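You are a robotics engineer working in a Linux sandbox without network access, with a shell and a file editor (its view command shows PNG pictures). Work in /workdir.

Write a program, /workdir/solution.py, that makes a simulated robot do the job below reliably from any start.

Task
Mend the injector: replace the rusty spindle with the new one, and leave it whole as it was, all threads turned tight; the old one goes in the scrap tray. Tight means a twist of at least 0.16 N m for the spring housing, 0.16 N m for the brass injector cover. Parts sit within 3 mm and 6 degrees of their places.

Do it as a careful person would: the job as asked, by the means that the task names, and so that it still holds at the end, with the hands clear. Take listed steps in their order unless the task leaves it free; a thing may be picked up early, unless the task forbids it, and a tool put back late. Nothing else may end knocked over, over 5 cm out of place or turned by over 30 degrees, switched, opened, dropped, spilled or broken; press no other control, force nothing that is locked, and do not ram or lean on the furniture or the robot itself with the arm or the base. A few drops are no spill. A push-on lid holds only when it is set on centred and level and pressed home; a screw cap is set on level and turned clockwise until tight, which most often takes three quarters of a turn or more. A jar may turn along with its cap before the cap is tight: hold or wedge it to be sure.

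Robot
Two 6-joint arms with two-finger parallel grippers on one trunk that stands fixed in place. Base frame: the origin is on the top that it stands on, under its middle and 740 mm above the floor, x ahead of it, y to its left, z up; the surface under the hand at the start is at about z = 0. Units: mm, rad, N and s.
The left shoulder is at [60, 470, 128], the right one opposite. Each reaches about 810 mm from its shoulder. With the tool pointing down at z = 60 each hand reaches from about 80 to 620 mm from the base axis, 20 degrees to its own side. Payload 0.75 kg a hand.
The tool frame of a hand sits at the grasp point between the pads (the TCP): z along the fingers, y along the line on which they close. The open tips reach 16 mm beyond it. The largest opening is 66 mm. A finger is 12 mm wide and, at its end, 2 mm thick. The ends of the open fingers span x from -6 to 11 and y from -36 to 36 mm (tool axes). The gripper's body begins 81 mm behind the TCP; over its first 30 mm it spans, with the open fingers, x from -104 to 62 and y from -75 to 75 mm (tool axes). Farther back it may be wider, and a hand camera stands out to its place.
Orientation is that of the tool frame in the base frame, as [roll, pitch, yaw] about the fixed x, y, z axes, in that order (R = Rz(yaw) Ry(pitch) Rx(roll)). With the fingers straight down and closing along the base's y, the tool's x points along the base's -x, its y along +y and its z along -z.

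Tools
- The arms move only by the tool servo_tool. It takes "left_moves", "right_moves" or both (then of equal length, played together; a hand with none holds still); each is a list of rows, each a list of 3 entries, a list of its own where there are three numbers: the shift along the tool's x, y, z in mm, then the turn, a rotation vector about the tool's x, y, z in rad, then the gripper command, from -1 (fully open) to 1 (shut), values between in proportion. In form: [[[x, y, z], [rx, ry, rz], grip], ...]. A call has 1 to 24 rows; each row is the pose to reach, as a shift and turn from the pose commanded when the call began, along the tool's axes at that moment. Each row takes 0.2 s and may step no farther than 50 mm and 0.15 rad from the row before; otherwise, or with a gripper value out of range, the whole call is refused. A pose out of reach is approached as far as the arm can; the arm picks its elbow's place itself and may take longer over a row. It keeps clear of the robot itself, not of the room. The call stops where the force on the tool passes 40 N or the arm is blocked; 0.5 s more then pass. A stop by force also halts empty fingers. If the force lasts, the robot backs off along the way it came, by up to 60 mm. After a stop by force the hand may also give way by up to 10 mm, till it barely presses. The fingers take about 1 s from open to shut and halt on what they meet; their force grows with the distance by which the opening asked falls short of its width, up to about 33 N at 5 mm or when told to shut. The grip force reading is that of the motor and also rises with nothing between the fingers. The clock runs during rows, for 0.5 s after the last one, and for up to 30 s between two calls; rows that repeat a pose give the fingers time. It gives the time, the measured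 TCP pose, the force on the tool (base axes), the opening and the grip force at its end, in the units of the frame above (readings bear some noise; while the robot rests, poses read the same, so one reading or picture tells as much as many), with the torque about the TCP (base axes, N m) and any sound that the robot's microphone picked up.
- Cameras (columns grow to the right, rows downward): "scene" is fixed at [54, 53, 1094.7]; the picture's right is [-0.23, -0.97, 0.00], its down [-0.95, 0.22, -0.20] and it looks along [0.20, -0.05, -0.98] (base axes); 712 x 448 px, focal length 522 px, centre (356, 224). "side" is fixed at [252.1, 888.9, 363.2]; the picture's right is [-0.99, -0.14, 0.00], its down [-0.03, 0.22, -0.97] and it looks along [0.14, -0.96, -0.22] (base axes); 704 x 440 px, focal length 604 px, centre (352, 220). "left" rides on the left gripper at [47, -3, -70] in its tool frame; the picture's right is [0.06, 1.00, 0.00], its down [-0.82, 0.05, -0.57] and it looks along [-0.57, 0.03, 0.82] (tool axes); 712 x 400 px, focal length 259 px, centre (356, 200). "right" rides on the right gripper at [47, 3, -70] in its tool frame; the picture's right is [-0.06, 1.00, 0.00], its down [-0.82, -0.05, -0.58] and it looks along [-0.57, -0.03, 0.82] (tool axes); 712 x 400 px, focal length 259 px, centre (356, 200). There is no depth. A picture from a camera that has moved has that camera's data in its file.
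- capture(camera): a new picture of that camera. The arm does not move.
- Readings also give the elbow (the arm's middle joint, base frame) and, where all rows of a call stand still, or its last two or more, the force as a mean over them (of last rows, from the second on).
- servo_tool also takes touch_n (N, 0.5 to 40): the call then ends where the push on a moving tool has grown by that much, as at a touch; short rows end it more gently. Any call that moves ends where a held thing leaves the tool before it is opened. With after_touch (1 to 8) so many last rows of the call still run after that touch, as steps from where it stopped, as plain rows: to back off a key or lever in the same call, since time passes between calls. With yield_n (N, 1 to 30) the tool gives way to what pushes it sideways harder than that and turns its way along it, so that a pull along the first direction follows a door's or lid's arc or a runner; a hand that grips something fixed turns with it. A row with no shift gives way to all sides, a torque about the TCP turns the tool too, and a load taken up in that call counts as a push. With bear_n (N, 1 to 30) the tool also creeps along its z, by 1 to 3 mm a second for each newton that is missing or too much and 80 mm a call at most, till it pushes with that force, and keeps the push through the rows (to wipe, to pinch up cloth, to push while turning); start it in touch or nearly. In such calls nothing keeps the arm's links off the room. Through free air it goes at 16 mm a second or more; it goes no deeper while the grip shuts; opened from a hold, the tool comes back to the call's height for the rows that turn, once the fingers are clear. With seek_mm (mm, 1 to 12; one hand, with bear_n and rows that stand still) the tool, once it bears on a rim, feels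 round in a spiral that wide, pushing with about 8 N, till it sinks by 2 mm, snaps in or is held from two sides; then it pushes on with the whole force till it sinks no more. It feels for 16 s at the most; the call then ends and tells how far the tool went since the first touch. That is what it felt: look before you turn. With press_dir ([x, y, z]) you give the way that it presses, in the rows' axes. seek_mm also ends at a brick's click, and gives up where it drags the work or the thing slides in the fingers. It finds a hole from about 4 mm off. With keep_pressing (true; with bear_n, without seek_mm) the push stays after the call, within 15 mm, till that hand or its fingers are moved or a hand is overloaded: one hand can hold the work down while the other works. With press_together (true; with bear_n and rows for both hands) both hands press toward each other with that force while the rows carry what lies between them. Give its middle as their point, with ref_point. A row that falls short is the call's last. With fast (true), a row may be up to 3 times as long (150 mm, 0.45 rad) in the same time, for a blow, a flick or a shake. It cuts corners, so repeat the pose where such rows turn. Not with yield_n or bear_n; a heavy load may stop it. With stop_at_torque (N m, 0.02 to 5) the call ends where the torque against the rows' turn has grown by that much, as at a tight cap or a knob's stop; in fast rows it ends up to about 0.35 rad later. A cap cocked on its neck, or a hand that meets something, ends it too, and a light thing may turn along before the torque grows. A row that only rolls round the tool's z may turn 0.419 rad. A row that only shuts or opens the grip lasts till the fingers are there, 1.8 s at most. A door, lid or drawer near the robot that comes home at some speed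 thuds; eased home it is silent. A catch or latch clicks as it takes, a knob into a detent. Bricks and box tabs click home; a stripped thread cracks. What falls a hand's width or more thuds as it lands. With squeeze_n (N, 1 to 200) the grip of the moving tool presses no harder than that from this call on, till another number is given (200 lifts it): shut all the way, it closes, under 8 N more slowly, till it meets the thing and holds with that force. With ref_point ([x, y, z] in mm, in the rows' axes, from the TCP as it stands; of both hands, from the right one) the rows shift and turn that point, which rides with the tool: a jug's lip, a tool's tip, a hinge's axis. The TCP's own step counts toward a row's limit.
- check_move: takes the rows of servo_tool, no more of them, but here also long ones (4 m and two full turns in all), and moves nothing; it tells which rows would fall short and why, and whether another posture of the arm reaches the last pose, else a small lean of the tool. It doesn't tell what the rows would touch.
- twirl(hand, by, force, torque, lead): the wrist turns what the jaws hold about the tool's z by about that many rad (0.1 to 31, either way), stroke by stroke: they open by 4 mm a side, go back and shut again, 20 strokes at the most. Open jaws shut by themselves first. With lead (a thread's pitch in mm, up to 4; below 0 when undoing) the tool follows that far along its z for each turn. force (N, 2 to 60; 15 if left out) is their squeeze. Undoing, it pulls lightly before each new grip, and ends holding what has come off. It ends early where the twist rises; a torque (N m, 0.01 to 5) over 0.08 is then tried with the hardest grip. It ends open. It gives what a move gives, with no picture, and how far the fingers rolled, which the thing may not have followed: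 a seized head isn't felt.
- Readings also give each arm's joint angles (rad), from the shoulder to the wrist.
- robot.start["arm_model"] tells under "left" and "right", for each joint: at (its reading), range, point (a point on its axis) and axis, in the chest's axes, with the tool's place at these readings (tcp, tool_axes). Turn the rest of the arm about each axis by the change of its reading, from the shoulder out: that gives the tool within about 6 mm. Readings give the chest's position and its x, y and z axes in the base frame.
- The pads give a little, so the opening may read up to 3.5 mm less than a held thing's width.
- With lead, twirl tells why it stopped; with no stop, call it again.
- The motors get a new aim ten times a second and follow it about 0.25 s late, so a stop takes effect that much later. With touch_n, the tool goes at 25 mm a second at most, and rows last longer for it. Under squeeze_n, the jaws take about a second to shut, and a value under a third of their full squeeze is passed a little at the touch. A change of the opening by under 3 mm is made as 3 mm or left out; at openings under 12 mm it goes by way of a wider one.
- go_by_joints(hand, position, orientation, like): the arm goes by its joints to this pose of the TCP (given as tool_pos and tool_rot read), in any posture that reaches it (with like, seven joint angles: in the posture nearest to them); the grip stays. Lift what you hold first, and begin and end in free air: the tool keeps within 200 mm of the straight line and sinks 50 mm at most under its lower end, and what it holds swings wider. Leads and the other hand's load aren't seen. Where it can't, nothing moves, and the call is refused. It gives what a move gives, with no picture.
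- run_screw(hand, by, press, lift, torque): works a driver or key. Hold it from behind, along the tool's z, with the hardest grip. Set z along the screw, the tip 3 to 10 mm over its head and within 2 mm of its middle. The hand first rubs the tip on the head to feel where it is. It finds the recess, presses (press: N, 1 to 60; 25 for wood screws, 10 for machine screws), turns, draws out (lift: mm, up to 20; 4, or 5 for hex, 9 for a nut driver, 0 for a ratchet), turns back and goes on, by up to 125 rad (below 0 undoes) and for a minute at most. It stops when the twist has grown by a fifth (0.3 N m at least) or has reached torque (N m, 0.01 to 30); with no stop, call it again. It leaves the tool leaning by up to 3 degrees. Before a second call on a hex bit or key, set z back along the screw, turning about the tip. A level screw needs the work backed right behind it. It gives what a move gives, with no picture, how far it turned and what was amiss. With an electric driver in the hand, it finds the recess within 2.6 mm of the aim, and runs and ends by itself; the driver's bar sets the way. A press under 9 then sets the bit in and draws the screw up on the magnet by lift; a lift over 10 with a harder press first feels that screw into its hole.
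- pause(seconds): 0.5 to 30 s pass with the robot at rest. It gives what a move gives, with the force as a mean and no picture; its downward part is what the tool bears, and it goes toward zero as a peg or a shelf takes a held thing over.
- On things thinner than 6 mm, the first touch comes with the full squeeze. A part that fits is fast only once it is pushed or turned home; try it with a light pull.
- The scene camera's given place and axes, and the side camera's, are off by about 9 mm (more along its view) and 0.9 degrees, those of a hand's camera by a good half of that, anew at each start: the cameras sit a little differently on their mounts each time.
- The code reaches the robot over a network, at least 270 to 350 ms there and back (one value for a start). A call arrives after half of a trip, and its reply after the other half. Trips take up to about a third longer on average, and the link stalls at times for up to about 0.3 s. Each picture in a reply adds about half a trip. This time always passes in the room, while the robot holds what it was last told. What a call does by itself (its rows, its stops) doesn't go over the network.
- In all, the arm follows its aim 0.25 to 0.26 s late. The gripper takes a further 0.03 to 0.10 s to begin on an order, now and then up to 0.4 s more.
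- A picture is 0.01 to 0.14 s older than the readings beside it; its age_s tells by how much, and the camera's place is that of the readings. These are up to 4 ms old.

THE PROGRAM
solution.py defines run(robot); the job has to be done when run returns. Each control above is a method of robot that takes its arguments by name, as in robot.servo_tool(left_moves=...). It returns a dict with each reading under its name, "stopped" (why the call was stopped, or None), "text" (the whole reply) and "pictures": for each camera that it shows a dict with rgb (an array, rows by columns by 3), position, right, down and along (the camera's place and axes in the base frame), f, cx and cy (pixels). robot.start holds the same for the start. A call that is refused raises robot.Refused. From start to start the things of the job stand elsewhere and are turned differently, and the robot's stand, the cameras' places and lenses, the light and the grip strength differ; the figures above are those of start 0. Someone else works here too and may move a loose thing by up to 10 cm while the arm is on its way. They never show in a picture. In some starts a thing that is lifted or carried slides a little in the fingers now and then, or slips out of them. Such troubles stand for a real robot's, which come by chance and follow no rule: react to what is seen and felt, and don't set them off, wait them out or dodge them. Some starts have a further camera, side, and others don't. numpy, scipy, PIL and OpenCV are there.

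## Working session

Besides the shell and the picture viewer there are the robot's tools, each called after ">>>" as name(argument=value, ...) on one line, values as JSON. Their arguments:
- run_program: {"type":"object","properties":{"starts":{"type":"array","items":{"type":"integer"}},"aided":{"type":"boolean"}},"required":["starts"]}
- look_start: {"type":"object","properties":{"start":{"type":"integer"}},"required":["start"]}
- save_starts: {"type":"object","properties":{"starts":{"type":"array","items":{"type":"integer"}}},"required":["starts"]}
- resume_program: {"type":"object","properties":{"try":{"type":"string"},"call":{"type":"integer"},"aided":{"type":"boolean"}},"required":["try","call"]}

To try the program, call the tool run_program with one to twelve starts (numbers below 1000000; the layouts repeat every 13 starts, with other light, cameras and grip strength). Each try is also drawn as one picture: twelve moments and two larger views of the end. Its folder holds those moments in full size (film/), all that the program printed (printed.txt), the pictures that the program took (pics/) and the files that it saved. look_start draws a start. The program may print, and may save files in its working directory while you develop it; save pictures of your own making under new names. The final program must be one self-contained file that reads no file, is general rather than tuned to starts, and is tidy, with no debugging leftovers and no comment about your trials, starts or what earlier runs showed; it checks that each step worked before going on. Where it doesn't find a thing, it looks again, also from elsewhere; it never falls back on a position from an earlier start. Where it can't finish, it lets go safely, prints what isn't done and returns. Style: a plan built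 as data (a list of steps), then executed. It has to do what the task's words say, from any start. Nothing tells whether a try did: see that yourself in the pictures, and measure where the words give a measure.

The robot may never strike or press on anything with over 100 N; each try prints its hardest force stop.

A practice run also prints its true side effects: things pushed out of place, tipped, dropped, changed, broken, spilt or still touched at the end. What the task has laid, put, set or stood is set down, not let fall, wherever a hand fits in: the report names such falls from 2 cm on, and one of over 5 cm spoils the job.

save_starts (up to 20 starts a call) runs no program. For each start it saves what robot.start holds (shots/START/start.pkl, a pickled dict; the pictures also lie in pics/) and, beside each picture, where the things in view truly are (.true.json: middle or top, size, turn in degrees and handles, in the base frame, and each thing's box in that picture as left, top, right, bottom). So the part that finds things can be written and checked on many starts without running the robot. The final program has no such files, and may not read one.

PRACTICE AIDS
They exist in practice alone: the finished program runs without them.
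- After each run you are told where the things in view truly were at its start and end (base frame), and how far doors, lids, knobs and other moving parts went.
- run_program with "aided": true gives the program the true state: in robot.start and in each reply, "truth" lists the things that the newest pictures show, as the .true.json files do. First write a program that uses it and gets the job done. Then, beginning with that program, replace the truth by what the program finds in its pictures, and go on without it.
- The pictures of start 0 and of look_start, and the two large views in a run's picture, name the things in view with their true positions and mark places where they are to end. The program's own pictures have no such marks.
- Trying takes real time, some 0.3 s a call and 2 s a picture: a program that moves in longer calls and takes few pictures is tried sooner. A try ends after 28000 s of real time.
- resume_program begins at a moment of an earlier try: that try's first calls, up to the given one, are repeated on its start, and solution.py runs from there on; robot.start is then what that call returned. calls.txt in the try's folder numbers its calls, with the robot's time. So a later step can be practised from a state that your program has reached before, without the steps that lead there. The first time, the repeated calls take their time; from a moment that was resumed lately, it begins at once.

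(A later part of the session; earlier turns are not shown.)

```bash
cd /workdir; cat src/30_arm.py src/40_things.py
```

```text
# ---------------------------------------------------------------- the arm

UPPER_ARM = np.array([59.55, 0.0, 300.0])
FOREARM = 300.0
HAND = 199.75
JOINT_LOW = np.array([-1.334, -1.7, 0.45, -2.9, 0.3, -2.98])
JOINT_HIGH = np.array([1.334, 1.17, 3.0, 2.9, 2.13, 2.98])
LEEWAY = np.array([0.002] + [0.06] * 5)  # how far a command may pass these limits
# How far a joint's command is ahead of the joint while it slides backward or forward.
LAG_BACK = np.array([-2.0, -24.0, -6.5, -3.0, -4.0, -3.0]) * 1e-3
LAG_FORTH = np.array([2.0, 3.0, 6.5, 3.0, 4.0, 3.0]) * 1e-3
FULL_OPENING = 66.0


def arm_frames(q):
    """Elbow, wrist and tool pose for the joint angles q, seen from the shoulder."""
    R = about_z(q[0]) @ about_y(q[1])
    elbow = R @ UPPER_ARM
    R = R @ about_y(q[2])
    wrist = elbow + R[:, 2] * FOREARM
    R = R @ about_z(q[3]) @ about_y(q[4]) @ about_z(q[5])
    return elbow, wrist, Pose(wrist + R[:, 2] * HAND, R)


def joints_for(tool):
    """Joint angles (elbow up, wrist bent forward) for a tool pose seen from the shoulder."""
    wrist = tool.p - tool.axis * HAND
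    upper, crook = length(UPPER_ARM), np.arctan2(UPPER_ARM[0], UPPER_ARM[2])
    cosine = np.clip((wrist @ wrist - upper ** 2 - FOREARM ** 2) / (2 * upper * FOREARM), -1, 1)
    bend = np.arccos(cosine)
    waist = np.arctan2(wrist[1], wrist[0])
    shoulder = (np.arctan2(np.hypot(*wrist[:2]), wrist[2]) - crook
                - np.arctan2(FOREARM * np.sin(bend), upper + FOREARM * cosine))
    M = (about_z(waist) @ about_y(shoulder + bend + crook)).T @ tool.R
    return np.array([waist, shoulder, bend + crook, np.arctan2(M[1, 2], M[0, 2]),
                     np.arccos(np.clip(M[2, 2], -1, 1)), np.arctan2(M[2, 1], -M[2, 0])])


def within_limits(q):
    return bool(np.all((q > JOINT_LOW) & (q < JOINT_HIGH)))


def picture_pose(picture):
    axes = np.array([picture["right"], picture["down"], picture["along"]], float).T
    return Pose(np.array(picture["position"], float), Rotation.from_matrix(axes).as_matrix())


class Arm:
    """One arm.  Poses given to it and taken from it are true ones, as far as it is calibrated."""

    # Expected size of the errors: joint zeros, camera turn, camera shift, base lean, base shift.
    ERROR_SIZES = np.array([0.02] + [0.04] * 4 + [0.02] + [0.01] * 3 + [7.0] * 3 + [0.003] * 2 + [30.0] * 2)
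    TIP = (3, 0, 16)

    def __init__(self, robot, side):
        self.robot, self.side = robot, side
        self.shoulder = np.array(robot.start["chest position"]) + robot.start["arm_model"][side]["point"][1]
        self.errors = np.zeros(len(self.ERROR_SIZES))
        self.wood = None
        self.lag = np.zeros(6)
        self.opening = FULL_OPENING
        self.read(robot.start)
        self.mount = self.read_tool().inverse() @ picture_pose(robot.start["pictures"][side])
        self.shunned = []

    # -- where it is

    def read(self, reply):
        self.reply = reply
        self.q = joints_for(self.read_tool().moved(-self.shoulder))
        self.width = float(reply[self.side + "_grip_width"])

    def read_tool(self):
        return Pose(np.array(self.reply[self.side + "_tool_pos"], float),
                    Rotation.from_euler("xyz", self.reply[self.side + "_tool_rot"]).as_matrix())

    def base(self, errors=None):
        errors = self.errors if errors is None else errors
        return Pose(self.shoulder + [errors[14], errors[15], 0], turn([errors[12], errors[13], 0]))

    def tool_at(self, q, errors=None):
        errors = self.errors if errors is None else errors
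        return self.base(errors) @ arm_frames(q + errors[:6])[2]

    def camera_at(self, q, errors=None):
        errors = self.errors if errors is None else errors
        return self.tool_at(q, errors) @ Pose(self.mount.p + errors[9:12], turn(errors[6:9]) @ self.mount.R)

    @property
    def tool(self):
        return self.tool_at(self.q)

    def joints(self, tool):
        return joints_for(self.base().inverse() @ tool) - self.errors[:6]

    def posture(self, q):
        """The tool pose for joint angles of the left arm; the right arm mirrors them."""
        return self.tool_at(q * np.sign(self.shoulder[1]) ** np.array([1, 0, 0, 1, 0, 1]))

    def twist(self):
        """The torque read about the tool's z."""
        return float(np.array(self.reply[self.side + "_wrist_torque"]) @ self.tool.axis)

    def look(self):
        picture = self.robot.capture(camera=self.side)["pictures"][self.side]
        q = joints_for((picture_pose(picture) @ self.mount.inverse()).moved(-self.shoulder))
        view = View(picture, self.camera_at(q))
        view.arm, view.q, view.tool = self, q, self.tool_at(q)
        view.hide_fingers(self.width)
        return view

    # -- moving

    def send(self, aims, free=True, **options):
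        """Command a run of joint angles.  In free air the lag is known to stay within its band."""
        start = self.q + self.lag
        origin = arm_frames(start)[2].inverse()
        grip = float(np.clip(1 - 2 * self.opening / FULL_OPENING, -1, 1))
        aims = np.clip(aims, JOINT_LOW - LEEWAY, JOINT_HIGH + LEEWAY)
        poses = [origin @ arm_frames(aim)[2] for aim in aims]
        turns = [turn_of(pose.R) for pose in poses]
        rows = [[pose.p.tolist(), vector.tolist(), grip] for pose, vector in zip(poses, turns)]
        self.read(self.robot.servo_tool(**{self.side + "_moves": rows}, **options))
        stopped = self.reply["stopped"]
        self.lag = aims[-1] - self.q
        if stopped:
            self.lag = np.zeros(6)
        elif free:
            self.lag = np.clip(self.lag, LAG_BACK, LAG_FORTH)
        return stopped

    def follow(self, path, pace, free=True):
        """Run along a path of joint angles at up to pace mm a row, leading each joint by its friction."""
        path = np.vstack([self.q, path])
        poses = [arm_frames(q)[2] for q in path]
        gaps = [max(length(b.p - a.p), 300 * length(turn_of(a.R.T @ b.R)), 1e-6)
                for a, b in zip(poses, poses[1:])]
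        way = np.r_[0, np.cumsum(gaps)]
        count = int(np.ceil(way[-1] / pace))
        marks = np.arange(1, count + 1) * way[-1] / count
        if count > 2:
            marks = np.r_[marks[0] / 3, marks[:-1], way[-1] - marks[0] / 3, way[-1]]
        points = np.array([np.interp(marks, way, column) for column in path.T]).T
        for chunk in np.array_split(points, -(-len(points) // 24)):
            lag, last, aims = self.lag, self.q, []
            moving = np.abs(chunk - self.q).max(0) > 4e-4
            for q in chunk:
                ahead = np.where(q > last, LAG_FORTH, LAG_BACK)
                lag = np.where(moving, lag + np.clip(400 * np.abs(q - last), 0, 1) * (ahead - lag), lag)
                aims.append(q + lag)
                last = q
            stopped = self.send(self.thinned(aims), free)
            if stopped:
                raise Trouble(f"the {self.side} arm was stopped: {stopped}")
            if free and length(arm_frames(self.q)[2].p - arm_frames(last)[2].p) > 30:
                raise Trouble(f"the {self.side} arm fell short")

    def thinned(self, aims):
        """The aims, with a halfway point before the first if that is too long a step."""
        step = arm_frames(self.q + self.lag)[2].inverse() @ arm_frames(aims[0])[2]
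        if len(aims) < 24 and (length(step.p) > 40 or length(turn_of(step.R)) > 0.12):
            return [(self.q + self.lag + aims[0]) / 2] + aims
        return aims

    def line(self, start, goal):
        """Joint angles along the straight line between two tool poses."""
        vector = turn_of(goal.R @ start.R.T)
        count = int(max(length(goal.p - start.p) / 12, length(vector) / 0.08)) + 1
        return np.array([self.joints(Pose(start.p + (goal.p - start.p) * k, turn(vector * k) @ start.R))
                         for k in np.arange(1, count + 1) / count])

    def glide(self, goal, pace=12, free=True):
        path = self.line(self.tool, goal)
        if np.abs(np.diff(np.vstack([self.q, path]), axis=0)).max() > 0.5:
            raise Trouble(f"the {self.side} arm cannot go straight there")
        self.follow(path, pace, free)

    def settle(self, goal, point=(0, 0, 16), across=0.6, along=1.2, lean=0.015, tries=7):
        """Nudge single joints till a point of the tool (in its frame) is where the goal pose has it."""
        target = goal.outer(point)
        scale = np.array([across, across, along, lean, lean, 0.05])

        def miss(q):
            tool = self.tool_at(q)
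            return np.r_[target - tool.outer(point), turn_of(goal.R @ tool.R.T)] / scale

        for _ in range(tries):
            error = miss(self.q)
            if length(error[:2]) < 1 and np.abs(error[2:]).max() < 1:
                return True
            effect = np.array([error - miss(self.q + 1e-3 * e) for e in np.eye(6)]).T / 1e-3
            options = []
            for chosen in itertools.product([False, True], repeat=6):
                chosen = np.array(chosen)
                if chosen.any():
                    step = np.zeros(6)
                    step[chosen] = np.linalg.lstsq(effect[:, chosen], error, rcond=None)[0]
                    slack = np.where(step > 0, LAG_FORTH, LAG_BACK) - self.lag
                    scatter = chosen * (1.2e-3 + 0.1 * np.abs(slack)) * length(effect.T)
                    options.append((np.sum((error - effect @ step) ** 2) + np.sum(scatter ** 2),
                                    step + chosen * slack))
            change = min(options, key=lambda option: option[0])[1]
            count = int(np.abs(change).max() / 0.03) + 2
            if count > 12:
                raise Trouble(f"the {self.side} hand is too far from its place")
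            if self.send([self.q + self.lag + change * (k + 1) / count for k in range(count)]):
                raise Trouble(f"the {self.side} arm was stopped: {self.reply['stopped']}")
        return length(miss(self.q)[:3]) < 2

    def lower(self, goal, pace):
        """Go down to a pose at which the load comes to rest, and on while the joints' friction holds the hand up."""
        beyond = 3.0
        for _ in range(3):
            before = self.tool.p[2]
            self.glide(goal.moved(-beyond * EZ), pace, free=False)
            short = self.tool.p[2] - goal.p[2]
            if short < 1.5 or before - self.tool.p[2] < 0.7:
                break
            beyond += min(short, 8)

    def relax(self):
        """Stop pressing on whatever the hand touches."""
        self.send([self.q + (LAG_BACK + LAG_FORTH) / 4] * 2, free=False)

    def grip(self, opening):
        self.opening = min(opening, FULL_OPENING)
        self.send([self.q + self.lag] * 2, free=False)

    def roll(self, angle, step=0.3, **options):
        """Turn the last joint alone to an angle; tells why it stopped short, if it did."""
        start = self.q + self.lag
        count = min(int(abs(angle - start[5]) / step) + 1, 24)
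        return self.send(np.linspace(start, np.r_[start[:5], angle], count + 1)[1:], free=False, **options)



# ---------------------------------------------------------------- the things

PLAY, TIGHT_PLAY = 14.0, 7.0  # how much wider than a part the fingers open

# Tints: weights of redness and blueness against the bench's wood, and the range over which the tint sets in.
PALE, LIGHT_WOOD, BLUE = (-1, 1, 0.3, 0.48), (-1, 1, 0.2, 0.34), (-1, 1, 0.75, 1.0)
RED, RUST, BRASS, BRONZE = (1, 0, 0.3, 0.45), (1, 0, 0.08, 0.22), (0, -1, 0.1, 0.35), (1, -1, 0.1, 0.3)


def rectangle(a, b, z, cut):
    """The four edges of a level rectangle with half sides a and b, without its corners."""
    return ([((cut - a, side * b, z), (a - cut, side * b, z)) for side in (1, -1)]
            + [((side * a, cut - b, z), (side * a, b - cut, z)) for side in (1, -1)])


def yawed(pose, count, span=2 * np.pi):
    return [standing(0, 0, yaw=span * k / count) @ pose for k in range(count)]


@dataclass(eq=False)
class Thing:
    """Its outline, its convex pieces, the points (core) that show its tint, and the ways it rests at the origin."""
    name: str
    shape: Shape
    pieces: list
    tint: tuple
    core: np.ndarray
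    rests: list
    cell: float
    height: float

    def middle(self, pose):
        return pose.outer([0, 0, self.height / 2])


@dataclass(eq=False)
class Grip:
    """A way to hold a part: its pose in the tool frame, its width between the fingers, their opening round it, and
    how ill it is liked."""
    hold: Pose
    width: float
    opening: float
    handicap: float


class Part(Thing):
    """A round part of the injector, with its foot at the origin.

    seat is the foot's height when the part is in place and mouth the height where it starts to go on.  The pad
    point of the tool takes it at one of the heights holds, best at the first.  It lies with its middle at the
    height lying[0], tipped by the angle lying[1]."""

    def __init__(self, name, drums, rims, tint, seat, mouth, pad, holds, lying, threaded=False):
        height, widest = max(z for z, _ in rims), max(radius for _, _, radius in drums)
        core = [[0, 0, z] for low, high, _ in drums for z in np.linspace(low, high, 3)]
        core += [point for low, high, radius in drums if radius > 6
                 for point in ring(0.75 * radius, (low + high) / 2, count=5)]
        tipped = about_y(-lying[1])
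        super().__init__(name, Shape(widest / 11, drums, [(0, 0, z, radius) for z, radius in rims]),
                         [drum(radius, low, high) for low, high, radius in drums], tint, np.array(core),
                         [standing(0, 0)] + yawed(Pose(lying[0] * EZ - tipped[:, 2] * height / 2, tipped), 24),
                         max(2.5, widest / 4.5), height)
        self.seat, self.mouth, self.pad, self.holds, self.threaded = seat, mouth, np.array(pad), holds, threaded
        self.stands_firm = drums[0][2] > widest / 2
        self.leanings = [pose for tip in (1.1, 2.2) for pose in yawed(self.resting(np.zeros(3), about_y(tip)), 8)]
        self.grips = sorted(itertools.starmap(self.grip, itertools.product(holds, spread(2.55, 0.15), (PLAY, TIGHT_PLAY))),
                            key=lambda grip: grip.handicap)

    def diameter(self, z):
        return 2 * max(radius for low, high, radius in self.shape.drums if low <= z <= high)

    def skin(self):
        """Points all over it."""
        return np.vstack([ring(share * radius, z, count=count) for low, high, radius in self.shape.drums
                          for z in np.linspace(low, high, 4) for share, count in ((0, 1), (1, 8))])

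    def grip(self, height, slant, play):
        """The grip at a height, with the part's axis slanting from the fingers."""
        R, width = DOWN @ about_y(-slant), self.diameter(height)
        end_on, foot_unseen = np.exp(-((slant - 0.55) / 0.33) ** 2), max(-slant - 0.9, 0)
        handicap = 2 * self.holds.index(height) + 4 * abs(slant) + 4 * end_on + 5 * foot_unseen + 1.5 * (PLAY - play)
        return Grip(Pose(self.pad - R[:, 2] * height, R), width, min(width + play, FULL_OPENING), handicap)

    def resting(self, place, R):
        """Its pose with the axes R when it touches the level of a place, with its middle over the place."""
        lowest = (np.vstack(self.pieces) @ R[2]).min()
        return Pose(np.r_[place[:2] - R[:2, 2] * self.height / 2, place[2] - lowest], R)


STAND = Thing(
    "injector",
    Shape(2.5, [(61, 72, 23.6), (74, 82, 20.1), (84, 90.5, 13.8)],
          [(0, 0, 93.8, 5.6), (0, 0, 90.4, 3.3), (0, 0, 92.4, 13.7), (0, 0, 82, 20), (0, 0, 73.5, 20.2)]
          + [(x, 0, 66, 7) for x in (-42, 42)] + [(x, y, 14, 5.4) for x in (-62, 62) for y in (-37, 37)],
          rectangle(70, 44.6, 10, 4) + rectangle(56, 23.1, 61, 17)),
    [grid((-70, 70), (-45, 45), (0, 14)), grid((-56, 56), (-23, 23), (0, 66)), grid((-9, 9), (-50, 50), (52, 70)),
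     drum(23.6, 60, 73), drum(20, 70, 84), drum(13.8, 80, 94)],
    RUST, grid((-50, -20, 20, 50), (-37, 37), [10]), yawed(standing(0, 0), 24, np.pi), 4.0, 94)
TRAY = Thing(
    "scrap tray", Shape(3, edges=rectangle(64.5, 49.5, 24.2, 10)),
    [grid((x - 3, x + 3), (-50, 50), (0, 28)) for x in (-62, 62)]
    + [grid((-65, 65), (y - 3, y + 3), (0, 28)) for y in (-47, 47)] + [grid((-65, 65), (-50, 50), (0, 4))],
    RED, grid((-52, 0, 52), (-37, 0, 37), [15]), yawed(standing(0, 0), 24, np.pi), 4.0, 28)
BLOCK = Thing(
    "spindle block", Shape(3, circles=[(x, 0, 30, 4) for x in (-25, 25)], edges=rectangle(55, 25, 29.5, 3)),
    [grid((-55, 55), (-25, 25), (0, 30))],
    LIGHT_WOOD, grid((-48, -12, 12, 48), (-18, 18), [30]), yawed(standing(0, 0), 24, np.pi), 4.0, 30)
LEAFLET = Thing(
    "leaflet",
    Shape(8, edges=[((-210, y, z), (210, y, z)) for y, z in ((-96, 4), (57, 265))]
          + [((x, -96, 4), (x, 57, 265)) for x in (-210, 210)]),
    [np.array([(x, y, z) for x in (-210, 210) for y, z in ((-98, 0), (55, 266), (62, 266), (97, 0))])],
    PALE, np.array([(x, -96 + 153 * k, 265 * k) for x in (-195, -100, 0, 100, 195) for k in (0.06, 0.35, 0.65, 0.94)]),
    yawed(standing(0, 0), 90), 8.0, 265)
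TRAY_FLOOR = 4.0
# Places on the tray's floor and on the stand's plate where a part can come to rest.
LEDGES = {TRAY: grid(spread(48, 3), spread(33, 3), [TRAY_FLOOR]), STAND: grid(spread(66, 3), spread(42, 3), [10])}
THREAD_LENGTH, THREAD_TURNS = 5.0, 3.0

WIDE_PAD, TIP_PAD = (0, 0, 3), (3, 0, 11.5)
COVER = Part("brass injector cover", [(1, 56, 23.9), (56, 77, 24.2)], [(1, 23.9), (77, 24), (80, 21.7)],
             BRASS, 74, 148, WIDE_PAD, (61, 48), (24, np.pi / 2), threaded=True)
HOUSING = Part("spring housing", [(1.5, 61, 18.1), (61, 64, 15.6)], [(1.5, 18), (61, 18.2), (64, 15.6)],
               PALE, 84, 141, WIDE_PAD, (47, 38), (18, np.pi / 2), threaded=True)
COLLAR = Part("bronze spring collar", [(0.8, 9.4, 10.6)], [(0.8, 10.5), (10, 10.6), (9.2, 5.4)],
              BRONZE, 130, 139, TIP_PAD, (7.5, 5.5), (10.6, np.pi / 2))
SPRING = Part("blue pressure spring", [(1.6, 22.8, 9.7)], [(1.6, 9.6), (23.4, 9.7), (22.6, 6.1)],
              BLUE, 105, 139, TIP_PAD, (12.5,), (9.7, np.pi / 2))
RUSTY_SPINDLE, NEW_SPINDLE = (
    Part(name, [(1, 30, 3), (30.5, 40.5, 10), (40.5, 73, 4.9)],
         [(1, 2.8), (30.5, 10), (40.5, 10), (41, 4.9), (73, 4.9), (75, 3.3)],
         tint, 64, 94, TIP_PAD, (54, 62, 69, 37, 20, 8), (10.4, 1.728))
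    for name, tint in (("rusty spindle", RUST), ("new spindle", PALE)))

INJECTOR_PARTS = (RUSTY_SPINDLE, SPRING, COLLAR, HOUSING, COVER)

# The robot's own trunk and arm bases.
ROBOT_PIECES = [drum(72, 0, 60), drum(60, 60, 120), np.vstack([ring(50, 120), ring(50, 640, x=-200)])] + [
    piece for y in (470, -470) for piece in (drum(120, 0, 25, 60, y), drum(70, 0, 170, 60, y))]
```

```bash
cd /workdir; cat src/50_find.py src/60_space.py
```

```text
# ---------------------------------------------------------------- finding things

LIKELY, SEEN, CERTAIN = 0.38, 0.45, 0.6  # how much of an outline has to lie on edges


def is_upright(pose):
    return pose.axis[2] > 0.9


def fit_resting(thing, pose, views, solids, slack, rounds=7):
    """Fit a thing that rests near the given pose, within about slack mm."""
    size = length(thing.shape.points - [0, 0, thing.height / 2]).max()
    freedom = [slack, slack, 0.7 if len(views) > 1 else 0.1, 0, 0, 0]
    if not is_upright(pose):
        freedom[4:] = 0.02 * (len(views) > 1), slack / size
    elif not isinstance(thing, Part):
        freedom[5] = slack / size
    frame = Pose(thing.middle(pose), about_z(np.arctan2(pose.axis[1], pose.axis[0])))
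    return fit_outline(thing.shape, pose, views, solids, frame, freedom, rounds)


def tint_shown(thing, pose, views, solids):
    """The share of the thing's core that has its tint in the views."""
    places = pose.outer(thing.core)
    shown = weight = 0.0
    for view in views:
        pixels = view.project(places)
        free = sample(view.clear, pixels) * ~solids.hide(places, view.camera.p)
        shown, weight = shown + free @ view.tinted(thing.tint, sample(view.rgb, pixels)), weight + free.sum()
    return shown / (weight + 1)


def tinted_poses(thing, rests, views, solids, centre, radius, count=30):
    """Resting poses around a centre where the views agree best on the thing's tint."""
    size, corner = (int(2 * radius / thing.cell),) * 2, np.asarray(centre[:2], float) - radius
    images = [np.uint8(np.dstack([view.tinted(thing.tint, view.rgb), view.clear])
                       * (50 + 150 * view.uncovered(solids, 0))[..., None]) for view in views]
    layers, found = {}, []
    for rest in rests:
        score = 0
        for x, y, z in np.round(rest.outer(thing.core) / thing.cell).astype(int):
            if z not in layers:
                total = sum(view.plan_view(image * view.uncovered(solids, z * thing.cell)[..., None],
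                                           corner, size, thing.cell, z * thing.cell) / np.float32(200)
                            for view, image in zip(views, images))
                layers[z] = total[..., 0] / (total[..., 1] + 0.5)
            score = score + np.roll(layers[z], (-y, -x), (0, 1)) / len(thing.core)
        score = cv2.blur(score, (3, 3))
        score -= cv2.blur(score, (31, 31))
        peaks = np.argwhere((score == cv2.dilate(score, np.ones((7, 7)))) & (score > 0.04))
        found += [(score[v, u], rest.moved(np.r_[corner + thing.cell * np.array([u, v]), 0])) for v, u in peaks]
    chosen = []
    for _, pose in sorted(found, key=lambda item: -item[0]):
        alike = [other for other in chosen if length(thing.middle(pose) - thing.middle(other)) < 8 * thing.cell]
        if (len(alike) < 6 and all(length(turn_of(pose.R @ other.R.T)) > 0.4 for other in alike)
                and solids.distance(thing.middle(pose)) > 0):
            chosen.append(pose)
        if len(chosen) == count:
            break
    return chosen


def edged_poses(thing, views, solids, places, count=4):
    """Resting poses at the places whose outlines lie best on the edges in the nearest views."""
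    middle = places.mean(0)
    nearest = sorted(views, key=lambda view: length(view.camera.p - middle))[:4]
    found = []
    for rest in thing.rests:
        score, extent = np.zeros(len(places)), 20
        for view in nearest:
            points, _, normals = traced(thing.shape, rest.moved(middle), view, solids)
            some = slice(None, None, len(points) // 50 + 1)
            pixels = view.project(rest.outer(points[some]) + places[:, None])
            score += view.edge_strength(pixels, normals[some], 2.0).sum(1)
            extent += pixels.shape[1]
        found.append((score.max() / extent, rest.moved(places[score.argmax()])))
    return [pose for _, pose in sorted(found, key=lambda item: -item[0])[:count]]


def merit_of(thing, fit, views, solids):
    return fit.evidence * min(1.0, 0.4 + 3 * tint_shown(thing, fit.pose, views, solids))


def best_of(thing, guesses, views, solids, least=LIKELY):
    """The pose near one of the guesses in which the views show a thing, or None."""
    def merit(fit):
        return merit_of(thing, fit, views, solids)

    fits = []
    for pose in guesses:
        clearest = sorted(views, key=lambda view: -len(traced(thing.shape, pose, view, solids)[0])
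                          / length(view.camera.p - pose.p))
        fits.append(fit_resting(thing, pose, clearest[:4], solids, 1.5 * thing.cell, rounds=3))
    fits = [fit_resting(thing, fit.pose, views, solids, thing.cell) for fit in sorted(fits, key=merit)[-3:]]
    best = max(fits, key=merit, default=None)
    trace("search", thing.name, [(thing.middle(f.pose).round(), round(f.support, 2), round(merit(f), 2)) for f in fits])
    return best.pose if best and merit(best) > least else None


def bare_places(views, centre, radius=400, cell=2.0):
    """Points around a centre with bare bench all round them: only there do two views show the same grain."""
    size, corner = (int(2 * radius / cell),) * 2, np.asarray(centre[:2], float) - radius
    grains = []
    for view in views:
        grey = np.log(cv2.cvtColor(view.rgb, cv2.COLOR_RGB2GRAY) + np.float32(20))
        flat = view.plan_view(cv2.GaussianBlur(grey, (0, 0), 0.7), corner, size, cell)
        grain = cv2.GaussianBlur(flat, (0, 0), 1.0) - cv2.GaussianBlur(flat, (0, 0), 4.0)
        usable = cv2.erode(view.plan_view(view.clear, corner, size, cell), np.ones((17, 17)))
        grains.append((view.camera.p, grain, usable / np.sqrt(cv2.blur(grain * grain, (13, 13)) + 1e-5)))
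    agreement = np.zeros(size, np.float32)
    for (eye_a, grain_a, weight_a), (eye_b, grain_b, weight_b) in itertools.combinations(grains, 2):
        if length(eye_a - eye_b) > 80:
            agreement = np.maximum(agreement, cv2.blur(grain_a * grain_b, (13, 13)) * weight_a * weight_b)
    room = cv2.distanceTransform(cv2.medianBlur((agreement > 0.75).astype(np.uint8), 7), cv2.DIST_L2, 5) * cell
    rows, columns = np.nonzero(room[::5, ::5] > 25)
    return np.c_[corner + 5 * cell * np.c_[columns, rows], np.zeros(len(rows))], room[::5, ::5][rows, columns]



# ---------------------------------------------------------------- room for the hand

TRAVEL_FLOOR = 80.0  # no loose thing is taller
TRAVEL_ROOM = 15.0
FELT = 4.0  # the last of a held part's way down, which is not planned but felt
YAWS = np.arange(24) * np.pi / 12
ROLLS = spread(0.4, 0.2)
EASY = 23.0  # a move that costs more is better made in two

# Balls (x, y, z, radius) round the gripper's rail, its two camera housings and the wrist, in the tool frame.
BODY_BALLS = ([(x, y, -92, 20) for x in (-20, 20) for y in (-64, -32, 0, 32, 64)]
              + [(48, 0, -86, 24), (42, 0, -115, 26), (-55, 0, -110, 30)]
              + [(x, y, z, 30) for x, z in ((-95, -125), (-75, -155)) for y in (-15, 15)]
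              + [(0, 0, z, 45) for z in (-130, -165, -200)])


def hand_balls(opening):
    finger = [(x, y, 16.5 - 58.5 * k, 0.5) for k in np.linspace(0, 1, 10)
              for x in np.linspace(-2 - 28 * k, 8 + 12 * k, 4) for y in (0, 2.5 + 12.5 * k)]
    finger = np.array(finger + [(x, 12, -62, 20) for x in (-14, 10)]) + [0, opening / 2, 0, 0]
    return np.vstack([finger, finger * [1, -1, 1, 1], BODY_BALLS])


def spins(pose, rolls=(0,)):
    """Poses of a round part that look like the given one.  Where it lies, their y axes are level but for a roll."""
    if is_upright(pose):
        return [Pose(pose.p, about_z(yaw)) for yaw in YAWS]
    side = unit(np.cross(EZ, pose.axis))
    return [Pose(pose.p, np.c_[np.cross(y, pose.axis), y, pose.axis] @ about_z(roll))
            for y in (side, -side) for roll in rolls]


class Space:
    """Where an arm can be among the solids, with its fingers at an opening and a load (points, tool frame)."""

    def __init__(self, arm, solids, opening, load=()):
        self.arm, self.solids = arm, solids
        self.balls = np.vstack([hand_balls(opening)] + [np.r_[point, 0] for point in load])

    def clearances(self, q):
        """How far each ball of the hand and the arm is from the solids, and how far from the bench."""
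        elbow, wrist, tool = arm_frames(q + self.arm.errors[:6])
        links = np.vstack([0.65 * elbow, 0.82 * elbow, np.linspace(elbow, wrist, 8)])
        centres = self.arm.base().outer(np.vstack([tool.outer(self.balls[:, :3]), links]))
        return np.array([self.solids.distance(centres), centres[:, 2]]) - np.r_[self.balls[:, 3], [45] * len(links)]

    def room(self, q, floor=0.0):
        """The least clearance from the solids and from a level floor."""
        return (self.clearances(q).min(1) - [0, floor]).min()

    def blind(self, q, point):
        return self.solids.hide(point[None], self.arm.camera_at(q).p)[0]

    @staticmethod
    def strain(q):
        """How awkward a posture is."""
        tightness = np.maximum(0.3 - np.minimum(q - JOINT_LOW, JOINT_HIGH - q), 0).sum()
        return 5 * tightness + 3 * max(1.2 - q[2], 0) + abs(q[3]) + 3 * max(0.8 - q[4], 0) + 0.5 * abs(q[5])

    def cost(self, tool):
        """How awkward, crowded and blind it is to come straight down to a tool pose; infinite if it cannot be done."""
        postures, crowding = [], 0.0
        for rise in (0, 20, 45, 90):
            postures.append(self.arm.joints(tool.moved(EZ * rise)))
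            if not within_limits(postures[-1]):
                return np.inf
            clearances = self.clearances(postures[-1])
            if clearances.min() < 0:
                return np.inf
            crowding = max(crowding, np.log1p(np.exp(-clearances / 4).sum(1)).sum())
        troubles = sum(1 + (length(turn_of(tool.R @ other.R.T)) < 0.5)
                       for other in self.arm.shunned if length(tool.p - other.p) < 20)
        return (self.strain(postures[0]) + 20 * abs(tool.R[2, 1]) + 2 * crowding + 4 * self.blind(postures[0], tool.p)
                + 2 * troubles)

    def above(self, tool):
        """The lowest pose straight above a tool pose that has room to travel."""
        best, most = tool, -np.inf
        for rise in range(0, 220, 5):
            q = self.arm.joints(tool.moved(EZ * rise))
            if rise and not within_limits(q):
                break
            room = self.room(q, TRAVEL_FLOOR)
            if room > most + 0.5:
                best, most = tool.moved(EZ * rise), room
            if room >= TRAVEL_ROOM:
                break
        return best

    def route(self, goal):
        """Joint angles from here to a tool pose: the shoulder lifts the hand as far as the way across needs."""
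        start, end = self.arm.q, self.arm.joints(goal)
        best, most = None, 4.0
        for lift in np.outer([0, 0.05, 0.1, 0.17, 0.25, 0.35, 0.5], np.eye(6)[1]):
            across = np.linspace(start - lift, end - lift, 20)
            room = min(self.room(q, TRAVEL_FLOOR) for q in across)
            if room > most:
                best, most = np.vstack([across, end]), room
            if room > TRAVEL_ROOM - 4:
                break
        if best is None or not within_limits(end):
            raise Trouble(f"there is no clear way for the {self.arm.side} arm")
        return best

    def viewpoints(self, target, height, count, lean_cost):
        """Tool poses, with the fingertips no lower than a height, that show a point from different sides."""
        options = []
        for yaw, lean, rise in itertools.product(YAWS, (0, -0.45, 0.45, -0.9, 0.9), (0, 35, 80)):
            R = about_z(yaw) @ about_y(lean) @ DOWN
            tool = Pose(target - R[:, 2] * (16 + (height + rise - target[2]) / np.cos(lean)), R)
            q = self.arm.joints(tool)
            if within_limits(q) and self.room(q, TRAVEL_FLOOR) > TRAVEL_ROOM - 2:
                cost = 8 * self.strain(q) + 1.5 * rise + lean_cost * lean ** 2 + 150 * self.blind(q, target)
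                options.append((self.arm.camera_at(q).p, cost, tool))
        chosen = []
        while options and len(chosen) < count:
            merits = [min([length(eye - other) for other, _, _ in chosen], default=0) - cost
                      for eye, cost, _ in options]
            chosen.append(options.pop(int(np.argmax(merits))))
        return sorted((tool for _, _, tool in chosen), key=lambda tool: self.arm.joints(tool)[5])


class Station:
    """The poses that a part may have at one end of a move, and what it costs an arm to be within a slack above."""

    def __init__(self, arm, solids, poses, slack=0.0):
        self.arm, self.solids, self.poses, self.slack = arm, solids, poses, slack
        self.known = {}

    def costs(self, grip):
        if grip not in self.known:
            space, tool = Space(self.arm, self.solids, grip.opening), grip.hold.inverse()
            self.known[grip] = [space.cost(pose.moved(self.slack * EZ) @ tool) for pose in self.poses]
        return self.known[grip]

    def cost(self, grip):
        return min(self.costs(grip))

    def pose(self, grip):
        return self.poses[np.argmin(self.costs(grip))]


def best_grip(grips, first, second, limit=np.inf):
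    """The least cost under a limit of moving a part between two stations, and the grip for that."""
    least, best = np.inf, None
    for grip in grips:
        if grip.handicap < limit and grip.handicap + first.cost(grip) < limit:
            cost = grip.handicap + first.cost(grip) + second.cost(grip)
            if cost < limit:
                least, limit, best = cost, cost, grip
    return least, best
```

```bash
cd /workdir; cat src/70_bench.py
```

```text
# ---------------------------------------------------------------- seeing and handling

# Joint angles from which the hand camera sees the bench, and those of an idle arm.
FAN = [(-0.25, -0.3, 1.55, 0, 1.9, 0), (-0.7, -0.6, 1.75, 0, 2.0, 0), (-1.28, -0.35, 1.6, 0, 2.1, 0),
       (-1.3, -0.1, 1.35, 0, 1.9, -0.9), (-1.25, 0.25, 0.9, 0.3, 1.85, -1.3), (-1.3, 0.35, 0.7, 0, 2.1, 0),
       (-0.95, 0.3, 0.8, 0, 2.0, 0.8), (-0.8, 0.1, 1.1, -0.15, 1.6, 1.9), (-0.45, -0.1, 1.35, 0.3, 1.65, 1.6),
       (-0.8, -0.2, 1.45, 0, 2.1, 0), (-0.65, -0.3, 1.3, -0.4, 2.1, -0.3)]
IDLE = (0, -0.45, 1.5, 0, 2.0, 0)
FAN_HEIGHT = 320.0


class Bench:
    """What is known of the things on the bench, and the moves that find, take and place them.

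    arms[0] is the arm that works on the injector; arm is the one in use.  part is what that one holds, grip
    tells how, first_hold is how it was taken, and bias is the error in depth that the camera makes on it."""

    def __init__(self, robot):
        self.arms = [Arm(robot, side) for side in ("left", "right")]
        self.poses = {}
        self.last_seen = {}
        self.survey_views = []
        self.bare = self.aim = None
        self.part = self.grip = self.first_hold = self.bias = None

    def solids(self, *without):
        return Solids(ROBOT_PIECES + [pose.outer(piece) for thing, pose in self.poses.items()
                                      if thing not in without for piece in thing.pieces])

    def seat(self, part, height=None):
        """The part's pose on the injector's axis: where it comes to rest by itself, or at a height."""
        rest = part.seat + THREAD_LENGTH * part.threaded
        return standing(*self.poses[STAND].p[:2], rest if height is None else height)

    def on_injector(self, thing):
        foot = self.poses[thing].p
        return length(foot[:2] - self.poses[STAND].p[:2]) < 8 and foot[2] > 50

    # -- moving

    def space(self):
        load = self.grip.hold.outer(self.part.skin()) if self.part else ()
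        return Space(self.arm, self.solids(self.part), max(self.arm.width, self.arm.opening), load)

    def rise(self):
        for _ in range(3):
            goal = self.space().above(self.arm.tool)
            if goal.p[2] < self.arm.tool.p[2] + 1:
                break
            self.arm.glide(goal.moved(EZ * (6 if self.part else 2)), 8)

    def travel(self, goal):
        self.rise()
        self.arm.follow(self.space().route(goal), 20 if self.part else 32)

    def open_wide(self):
        if not self.part and self.arm.opening < FULL_OPENING:
            self.rise()
            self.arm.grip(FULL_OPENING)

    def go_home(self):
        self.open_wide()
        self.travel(self.arm.posture(IDLE))

    def use(self, arm):
        """Put an arm to work and the other one out of its way."""
        if arm is not self.arm:
            self.go_home()
            self.arm = arm
        if arm.wood is None:
            arm.glide(arm.tool.moved(EZ * max(FAN_HEIGHT - arm.tool.p[2], 1)), 25)
            views = self.survey_views + self.fan()
            if not calibrate(arm, views):
                raise Trouble(f"the {arm.side} camera cannot make out the bench")
            self.survey_views = views

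    # -- looking

    def fan(self):
        self.open_wide()
        views = []
        for q in FAN:
            self.travel(self.arm.posture(q))
            views.append(self.arm.look())
        return views

    def look_around(self, target, height, count, lean_cost=500):
        self.open_wide()
        tools = self.space().viewpoints(target, height, count, lean_cost)
        views = []
        for tool in tools[::-1] if self.arm.q[5] > 0 else tools:
            self.travel(tool)
            views.append(self.arm.look())
        return views

    def refit(self, thing, views, slack):
        """Correct a thing's pose by the views, if they show it about there."""
        fit = fit_resting(thing, self.poses[thing], views, self.solids(thing), slack)
        trace("refit", thing.name, fit.pose.p, fit.pose.p - self.poses[thing].p, fit.support, fit.extent)
        if fit.support > SEEN:
            self.poses[thing] = fit.pose
        return fit.support > SEEN

    def lose(self, thing):
        self.last_seen[thing] = thing.middle(self.poses.pop(thing))

    def search(self, thing, views, centre, radius, ruled_out=(), least=LIKELY):
        """Look for a thing in the views, within about a radius of a centre."""
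        if not views:
            return False
        solids = self.solids(thing)
        guesses = tinted_poses(thing, thing.rests, views, solids, centre, radius)
        if thing in self.last_seen and isinstance(thing, Part):
            guesses.append(self.seat(thing))
            for holder in filter(self.poses.get, LEDGES):
                places = self.poses[holder].outer(LEDGES[holder])
                guesses += edged_poses(thing, views, self.solids(thing, holder), places)
        guesses = [pose for pose in guesses if all(length(thing.middle(pose) - place) > 12 for place in ruled_out)]
        pose = best_of(thing, guesses, views, solids, least)
        if pose:
            self.poses[thing] = pose
        return pose is not None

    def look_closely(self, thing):
        pose = self.poses[thing]
        top = pose.outer(np.vstack(thing.pieces)).max(0)[2]
        return self.look_around(np.r_[thing.middle(pose)[:2], top], max(top + 22, TRAVEL_FLOOR + 20), 3)

    def sweeps(self, centre):
        """New views from ever farther round a centre, each lot with the radius that it covers."""
        yield self.look_around(centre, 170, 4, 100), 170
        yield [view for yaw in YAWS[::4] for view in self.look_around(centre + 150 * heading(yaw), 170, 2, 200)], 380
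        for arm in [self.arm] if self.part else self.arms:
            self.use(arm)
            yield self.fan(), 650

    def find(self, thing):
        """Unless its place is known, look for a thing from where it was last seen, and check it from close by."""
        if thing in self.poses:
            return
        centre = np.r_[self.last_seen.get(thing, self.poses[STAND].p)[:2], 0]
        views, ruled_out = [], []
        for more, radius in self.sweeps(centre):
            views += more
            unchecked = []
            for _ in range(3):
                if not self.search(thing, views, centre, radius, ruled_out + unchecked):
                    break
                close = self.look_closely(thing)
                if self.search(thing, close, thing.middle(self.poses[thing]), 70, least=SEEN):
                    return
                (ruled_out if close else unchecked).append(thing.middle(self.poses.pop(thing)))
        raise Trouble(f"the {thing.name} is nowhere to be seen")

    def notice(self, views):
        """Follow the loose things that the views show to have been moved."""
        for thing, pose in list(self.poses.items()):
            if thing not in (STAND, self.part) and not self.on_injector(thing):
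                fit = fit_resting(thing, pose, views, self.solids(thing), 2, rounds=3)
                trace("notice", thing.name, fit.support, fit.extent)
                if fit.extent > 100 and fit.support < SEEN - 0.1:
                    self.search(thing, views, thing.middle(pose), 140 + thing.height, least=CERTAIN)

    def inspect(self, thing):
        """Make sure from close by that a thing is where it is thought to be; gives the views."""
        views = self.look_closely(thing)
        if not views or not self.refit(thing, views, 3):
            self.lose(thing)
            raise Trouble(f"the {thing.name} is not where it was")
        self.notice(views)
        return views

    # -- holding

    def hold(self, part, grip):
        self.part, self.grip, self.first_hold, self.bias = part, grip, grip.hold, np.zeros(3)

    def drop_if_gone(self):
        """Forget the held part if it has left the fingers."""
        if self.part and self.arm.width < 0.5 * self.grip.width:
            self.poses[self.part] = self.arm.tool @ self.grip.hold
            self.lose(self.part)
            self.part = None

    def check_grip(self):
        part = self.part
        self.drop_if_gone()
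        if not self.part:
            raise Trouble(f"the {part.name} has left the fingers")

    def hold_seen(self):
        """The part's pose in the tool frame as a new picture shows it, or None."""
        view, solids = self.arm.look(), self.solids(self.part)
        pad = view.tool @ Pose(self.part.pad, np.eye(3))

        def fitted(hold, pivot, freedom=(2, 0.7, 2, 0.02, 0.06, 0)):
            guess = pad @ Pose(np.zeros(3), about_y(pivot)) @ hold.moved(self.bias - self.part.pad)
            return fit_outline(self.part.shape, guess, [view], solids, pad, freedom)

        kept = fitted(self.grip.hold, 0)
        slid = [fitted(self.grip.hold, -0.12), fitted(self.grip.hold, 0.12), fitted(self.first_hold, 0),
                fitted(self.grip.hold, 0, (4, 0.7, 7, 0.02, 0.2, 0))]
        fit = max((fit for fit in slid if fit.support > kept.support + 0.04 and fit.evidence > kept.evidence + 0.025),
                  key=lambda fit: fit.evidence, default=kept)
        trace("measure", self.part.name, (view.tool.inverse() @ fit.pose).p - self.bias, np.degrees(turn_of((view.tool.inverse() @ fit.pose).R @ self.grip.hold.R.T)), [round(f.support, 2) for f in [kept] + slid], fit.extent)
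        return view.tool.inverse() @ fit.pose if fit.support > SEEN - 0.1 else None

    def measure(self):
        """See how the part sits in the fingers now."""
        self.check_grip()
        seen = self.hold_seen()
        if seen:
            self.grip = replace(self.grip, hold=seen.moved(-self.bias))
        self.poses[self.part] = self.arm.tool @ self.grip.hold

    def tool_for(self, pose):
        """The tool pose that puts the held part at a pose."""
        return pose @ self.grip.hold.inverse()

    # -- taking

    def reach_round(self, part, tool, grip):
        """Bring the open fingers down round a part, following it in the picture."""
        arm, self.aim = self.arm, tool
        self.travel(self.space().above(tool))
        arm.grip(grip.opening)
        top = self.poses[part].outer(part.skin()).max(0)[2]
        for rise in (top + 6 - tool.outer(arm.TIP)[2], 0):
            arm.glide(tool.moved(EZ * rise), 8)
            before = self.poses[part].p
            if not self.refit(part, [arm.look()], 1.5):
                self.lose(part)
                raise Trouble(f"the {part.name} is no longer there")
            tool = tool.moved(self.poses[part].p - before)
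            arm.settle(tool.moved(EZ * rise), part.pad, across=1.0)

    def close_on(self, part, grip):
        self.arm.grip(0)
        trace("closed", part.name, self.arm.width)
        if abs(self.arm.width + 1 - grip.width) > 3.5:
            raise Trouble(f"the fingers did not close properly on the {part.name}")

    def take(self, part, goals):
        """Take a loose part up with a grip that suits one of the goal poses."""
        self.inspect(part)
        arm, solids = self.arm, self.solids(part)
        start = Station(arm, solids, spins(self.poses[part], ROLLS))
        grip = best_grip(part.grips, start, Station(arm, solids, goals, FELT))[1]
        if not grip:
            raise Trouble(f"there is no way to take the {part.name}")
        trace("  way", arm.side, grip.handicap, start.cost(grip), arm.joints(start.pose(grip) @ grip.hold.inverse()))
        self.reach_round(part, start.pose(grip) @ grip.hold.inverse(), grip)
        known = arm.tool.inner(part.middle(self.poses[part]))
        self.close_on(part, grip)
        self.hold(part, grip)
        seen = self.hold_seen()
        if seen:
            sight = unit(known - arm.mount.p)
            self.bias = sight * np.clip(sight @ (part.middle(seen) - known), -3, 3)
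            self.grip = replace(grip, hold=seen.moved(-self.bias))
            trace("bias", part.name, self.bias, part.middle(seen) - known)
        self.rise()
        self.measure()

    # -- placing

    def placing(self, goals):
        return Station(self.arm, self.solids(self.part), goals, FELT)

    def carry(self, goals):
        """Carry the part to above the goal pose that suits the hand best, and tell which one that is."""
        station = self.placing(goals)
        if station.cost(self.grip) == np.inf:
            raise Trouble(f"the hand has no room to place the {self.part.name}")
        goal = station.pose(self.grip)
        self.aim = self.tool_for(goal)
        self.travel(self.space().above(self.aim))
        self.measure()
        return goal

    def let_go(self):
        self.poses[self.part] = self.arm.tool @ self.grip.hold
        self.part = None
        self.arm.relax()
        self.arm.grip(self.grip.opening)

    def set_down(self, goals, holder=None):
        """Set the part down gently in one of the goal poses, which may be in a holder."""
        arm, part = self.arm, self.part
        goal = self.carry(goals)
        if holder and not self.refit(holder, [arm.look()], 2):
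            self.lose(holder)
            raise Trouble(f"the {holder.name} is no longer there")
        arm.glide(self.tool_for(goal.moved(18 * EZ)), 10)
        arm.settle(self.tool_for(goal.moved(10 * EZ)), self.grip.hold.p, across=2.0, along=2.0)
        arm.lower(self.tool_for(goal), 2.5)
        self.check_grip()
        trace("down", part.name, arm.tool.outer(self.grip.hold.p) - goal.p)
        self.let_go()
        place = np.r_[part.middle(self.poses[part])[:2], 0]
        self.poses[part] = max((rest.moved(place) for rest in part.rests), key=lambda rest: rest.axis @ goal.axis)
        self.rise()

    def free_spots(self, part, arm):
        """Bare places within an arm's reach, the handiest first."""
        points, room = self.bare
        gaps = self.solids(part).distance(points + 20 * EZ)
        x, y, _ = arm.base().inner(points).T
        reach = np.hypot(x, y)
        usable = (gaps > 28) & (reach < 620) & (np.abs(np.arctan2(y, x)) < JOINT_HIGH[0] - 0.04)
        merit = (1.5 * np.minimum(gaps, 80) + 0.5 * np.minimum(room, 70) - 0.5 * length(points - self.poses[STAND].p)
                 + 0.7 * np.minimum(reach, 300) - 0.5 * np.maximum(reach, 480))
        if NEW_SPINDLE in self.poses and part is not NEW_SPINDLE:
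            merit += 0.7 * np.minimum(length(points - self.poses[NEW_SPINDLE].p), 220)
        spots = []
        for point in points[usable][np.argsort(-merit[usable])]:
            if all(length(point - spot) > 22 for spot in spots):
                spots.append(point)
        return spots

    def resting_places(self, part, rests, arm, cost_of, count=8):
        """Sets of like poses in which a part can rest on the handiest free places, the cheapest first."""
        solids, skin, options = self.solids(part), part.skin(), []
        for spot in self.free_spots(part, arm):
            choices = [spins(rest.moved(spot)) for rest in rests if solids.distance(rest.outer(skin) + spot).min() > 15]
            costs = [cost_of(poses) for poses in choices]
            if min(costs, default=np.inf) < np.inf:
                options.append((min(costs) + 2.4 * len(options) / count, choices[np.argmin(costs)]))
            if len(options) == count:
                break
        return [poses for _, poses in sorted(options, key=lambda option: option[0])]

    def leaves_room(self, part, pose):
        """Whether the new spindle can still be taken to its seat while a part rests at a pose."""
        if part is NEW_SPINDLE or NEW_SPINDLE not in self.poses or self.on_injector(NEW_SPINDLE):
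            return True
        mounted = [other for other in INJECTOR_PARTS if other in self.poses and self.on_injector(other)]
        solids = Solids(self.solids(NEW_SPINDLE, part, *mounted).pieces + [pose.outer(piece) for piece in part.pieces])
        start = Station(self.arms[0], solids, spins(self.poses[NEW_SPINDLE]))
        end = Station(self.arms[0], solids, spins(self.seat(NEW_SPINDLE)), FELT)
        return best_grip(NEW_SPINDLE.grips, start, end)[1] is not None

    def parking(self, part, grip):
        """Poses on a free place in which the hand can leave a part; standing, if it can."""
        solids = self.solids(part)

        def cost_of(poses):
            return Station(self.arm, solids, poses, FELT).cost(grip)

        ways = [part.rests[:1]] * part.stands_firm + [part.rests[1::2], part.leanings]
        for rests, arm in itertools.product(ways, (self.arms[0], self.arm)):
            places = self.resting_places(part, rests, arm, cost_of)
            if places:
                return next((poses for poses in places if self.leaves_room(part, poses[0])), places[0])
        raise Trouble(f"there is no free place for the {part.name}")

    def park(self):
        """Leave the held part on a free place."""
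        part = self.part
        self.set_down(self.parking(part, self.grip))
        if not self.refit(part, [self.arm.look()], 3):
            self.inspect(part)

    def shift(self, part, onward):
        """Leave a loose part on another place, by either arm, if that can be done; onward is the later cost of a place."""
        solids = self.solids(part)
        for arm in self.arms:
            start = Station(arm, solids, spins(self.poses[part], ROLLS))
            grips = sorted(part.grips, key=lambda grip: grip.handicap + start.cost(grip))[:20]

            def both_moves(poses):
                cost = best_grip(grips, start, Station(arm, solids, poses, FELT))[0]
                return cost + onward(poses) if cost < np.inf else cost

            places = self.resting_places(part, part.rests[:part.stands_firm] + part.rests[1::2], self.arms[0], both_moves, 20)
            if places:
                trace("relay", part.name, arm.side, places[0][0].p, places[0][0].axis, both_moves(places[0]))
                self.use(arm)
                self.take(part, places[0])
                self.set_down(places[0])
                return True
        return False

    def bring_near(self, part, goals, receiver, gone=()):
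        """See to it that an arm can take a part to one of the goal poses, once the things named as gone are so.

        Where that is hard, the part is first laid down elsewhere, and a part that hems it in is moved before that."""
        if self.part:
            self.park()
        self.find(part)
        solids = self.solids(part, *gone)
        end = Station(receiver, solids, goals, FELT)
        direct = best_grip(part.grips, end, Station(receiver, solids, spins(self.poses[part], ROLLS)))[0]

        def onward(poses):
            return best_grip(part.grips, end, Station(receiver, solids, poses), min(direct - 5, 1.2 * EASY))[0]

        if direct < EASY or self.shift(part, onward) or direct < np.inf:
            return
        gaps = {other: length(other.middle(pose) - part.middle(self.poses[part])) for other, pose in self.poses.items()
                if isinstance(other, Part) and other not in (part, RUSTY_SPINDLE) and not self.on_injector(other)}
        if any(gaps[other] < 120 and self.shift(other, lambda poses: 0) for other in sorted(gaps, key=gaps.get)):
            raise Trouble(f"the {part.name} was hemmed in")
        self.lose(part)
        raise Trouble(f"the {part.name} is out of reach")

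    def fetch(self, part, goals, arms):
        """Have a part in the hand of one of the arms, held so that it can go to one of the goal poses."""
        if self.part and self.arm in arms and self.placing(goals).cost(self.grip) < np.inf:
            return
        for arm in arms:
            end = Station(arm, self.solids(part), goals, FELT)
            if any(end.cost(grip) < np.inf for grip in part.grips):
                self.bring_near(part, goals, arm)
                self.use(arm)
                return self.take(part, goals)
        raise Trouble(f"no hand can bring the {part.name} to its place")
```

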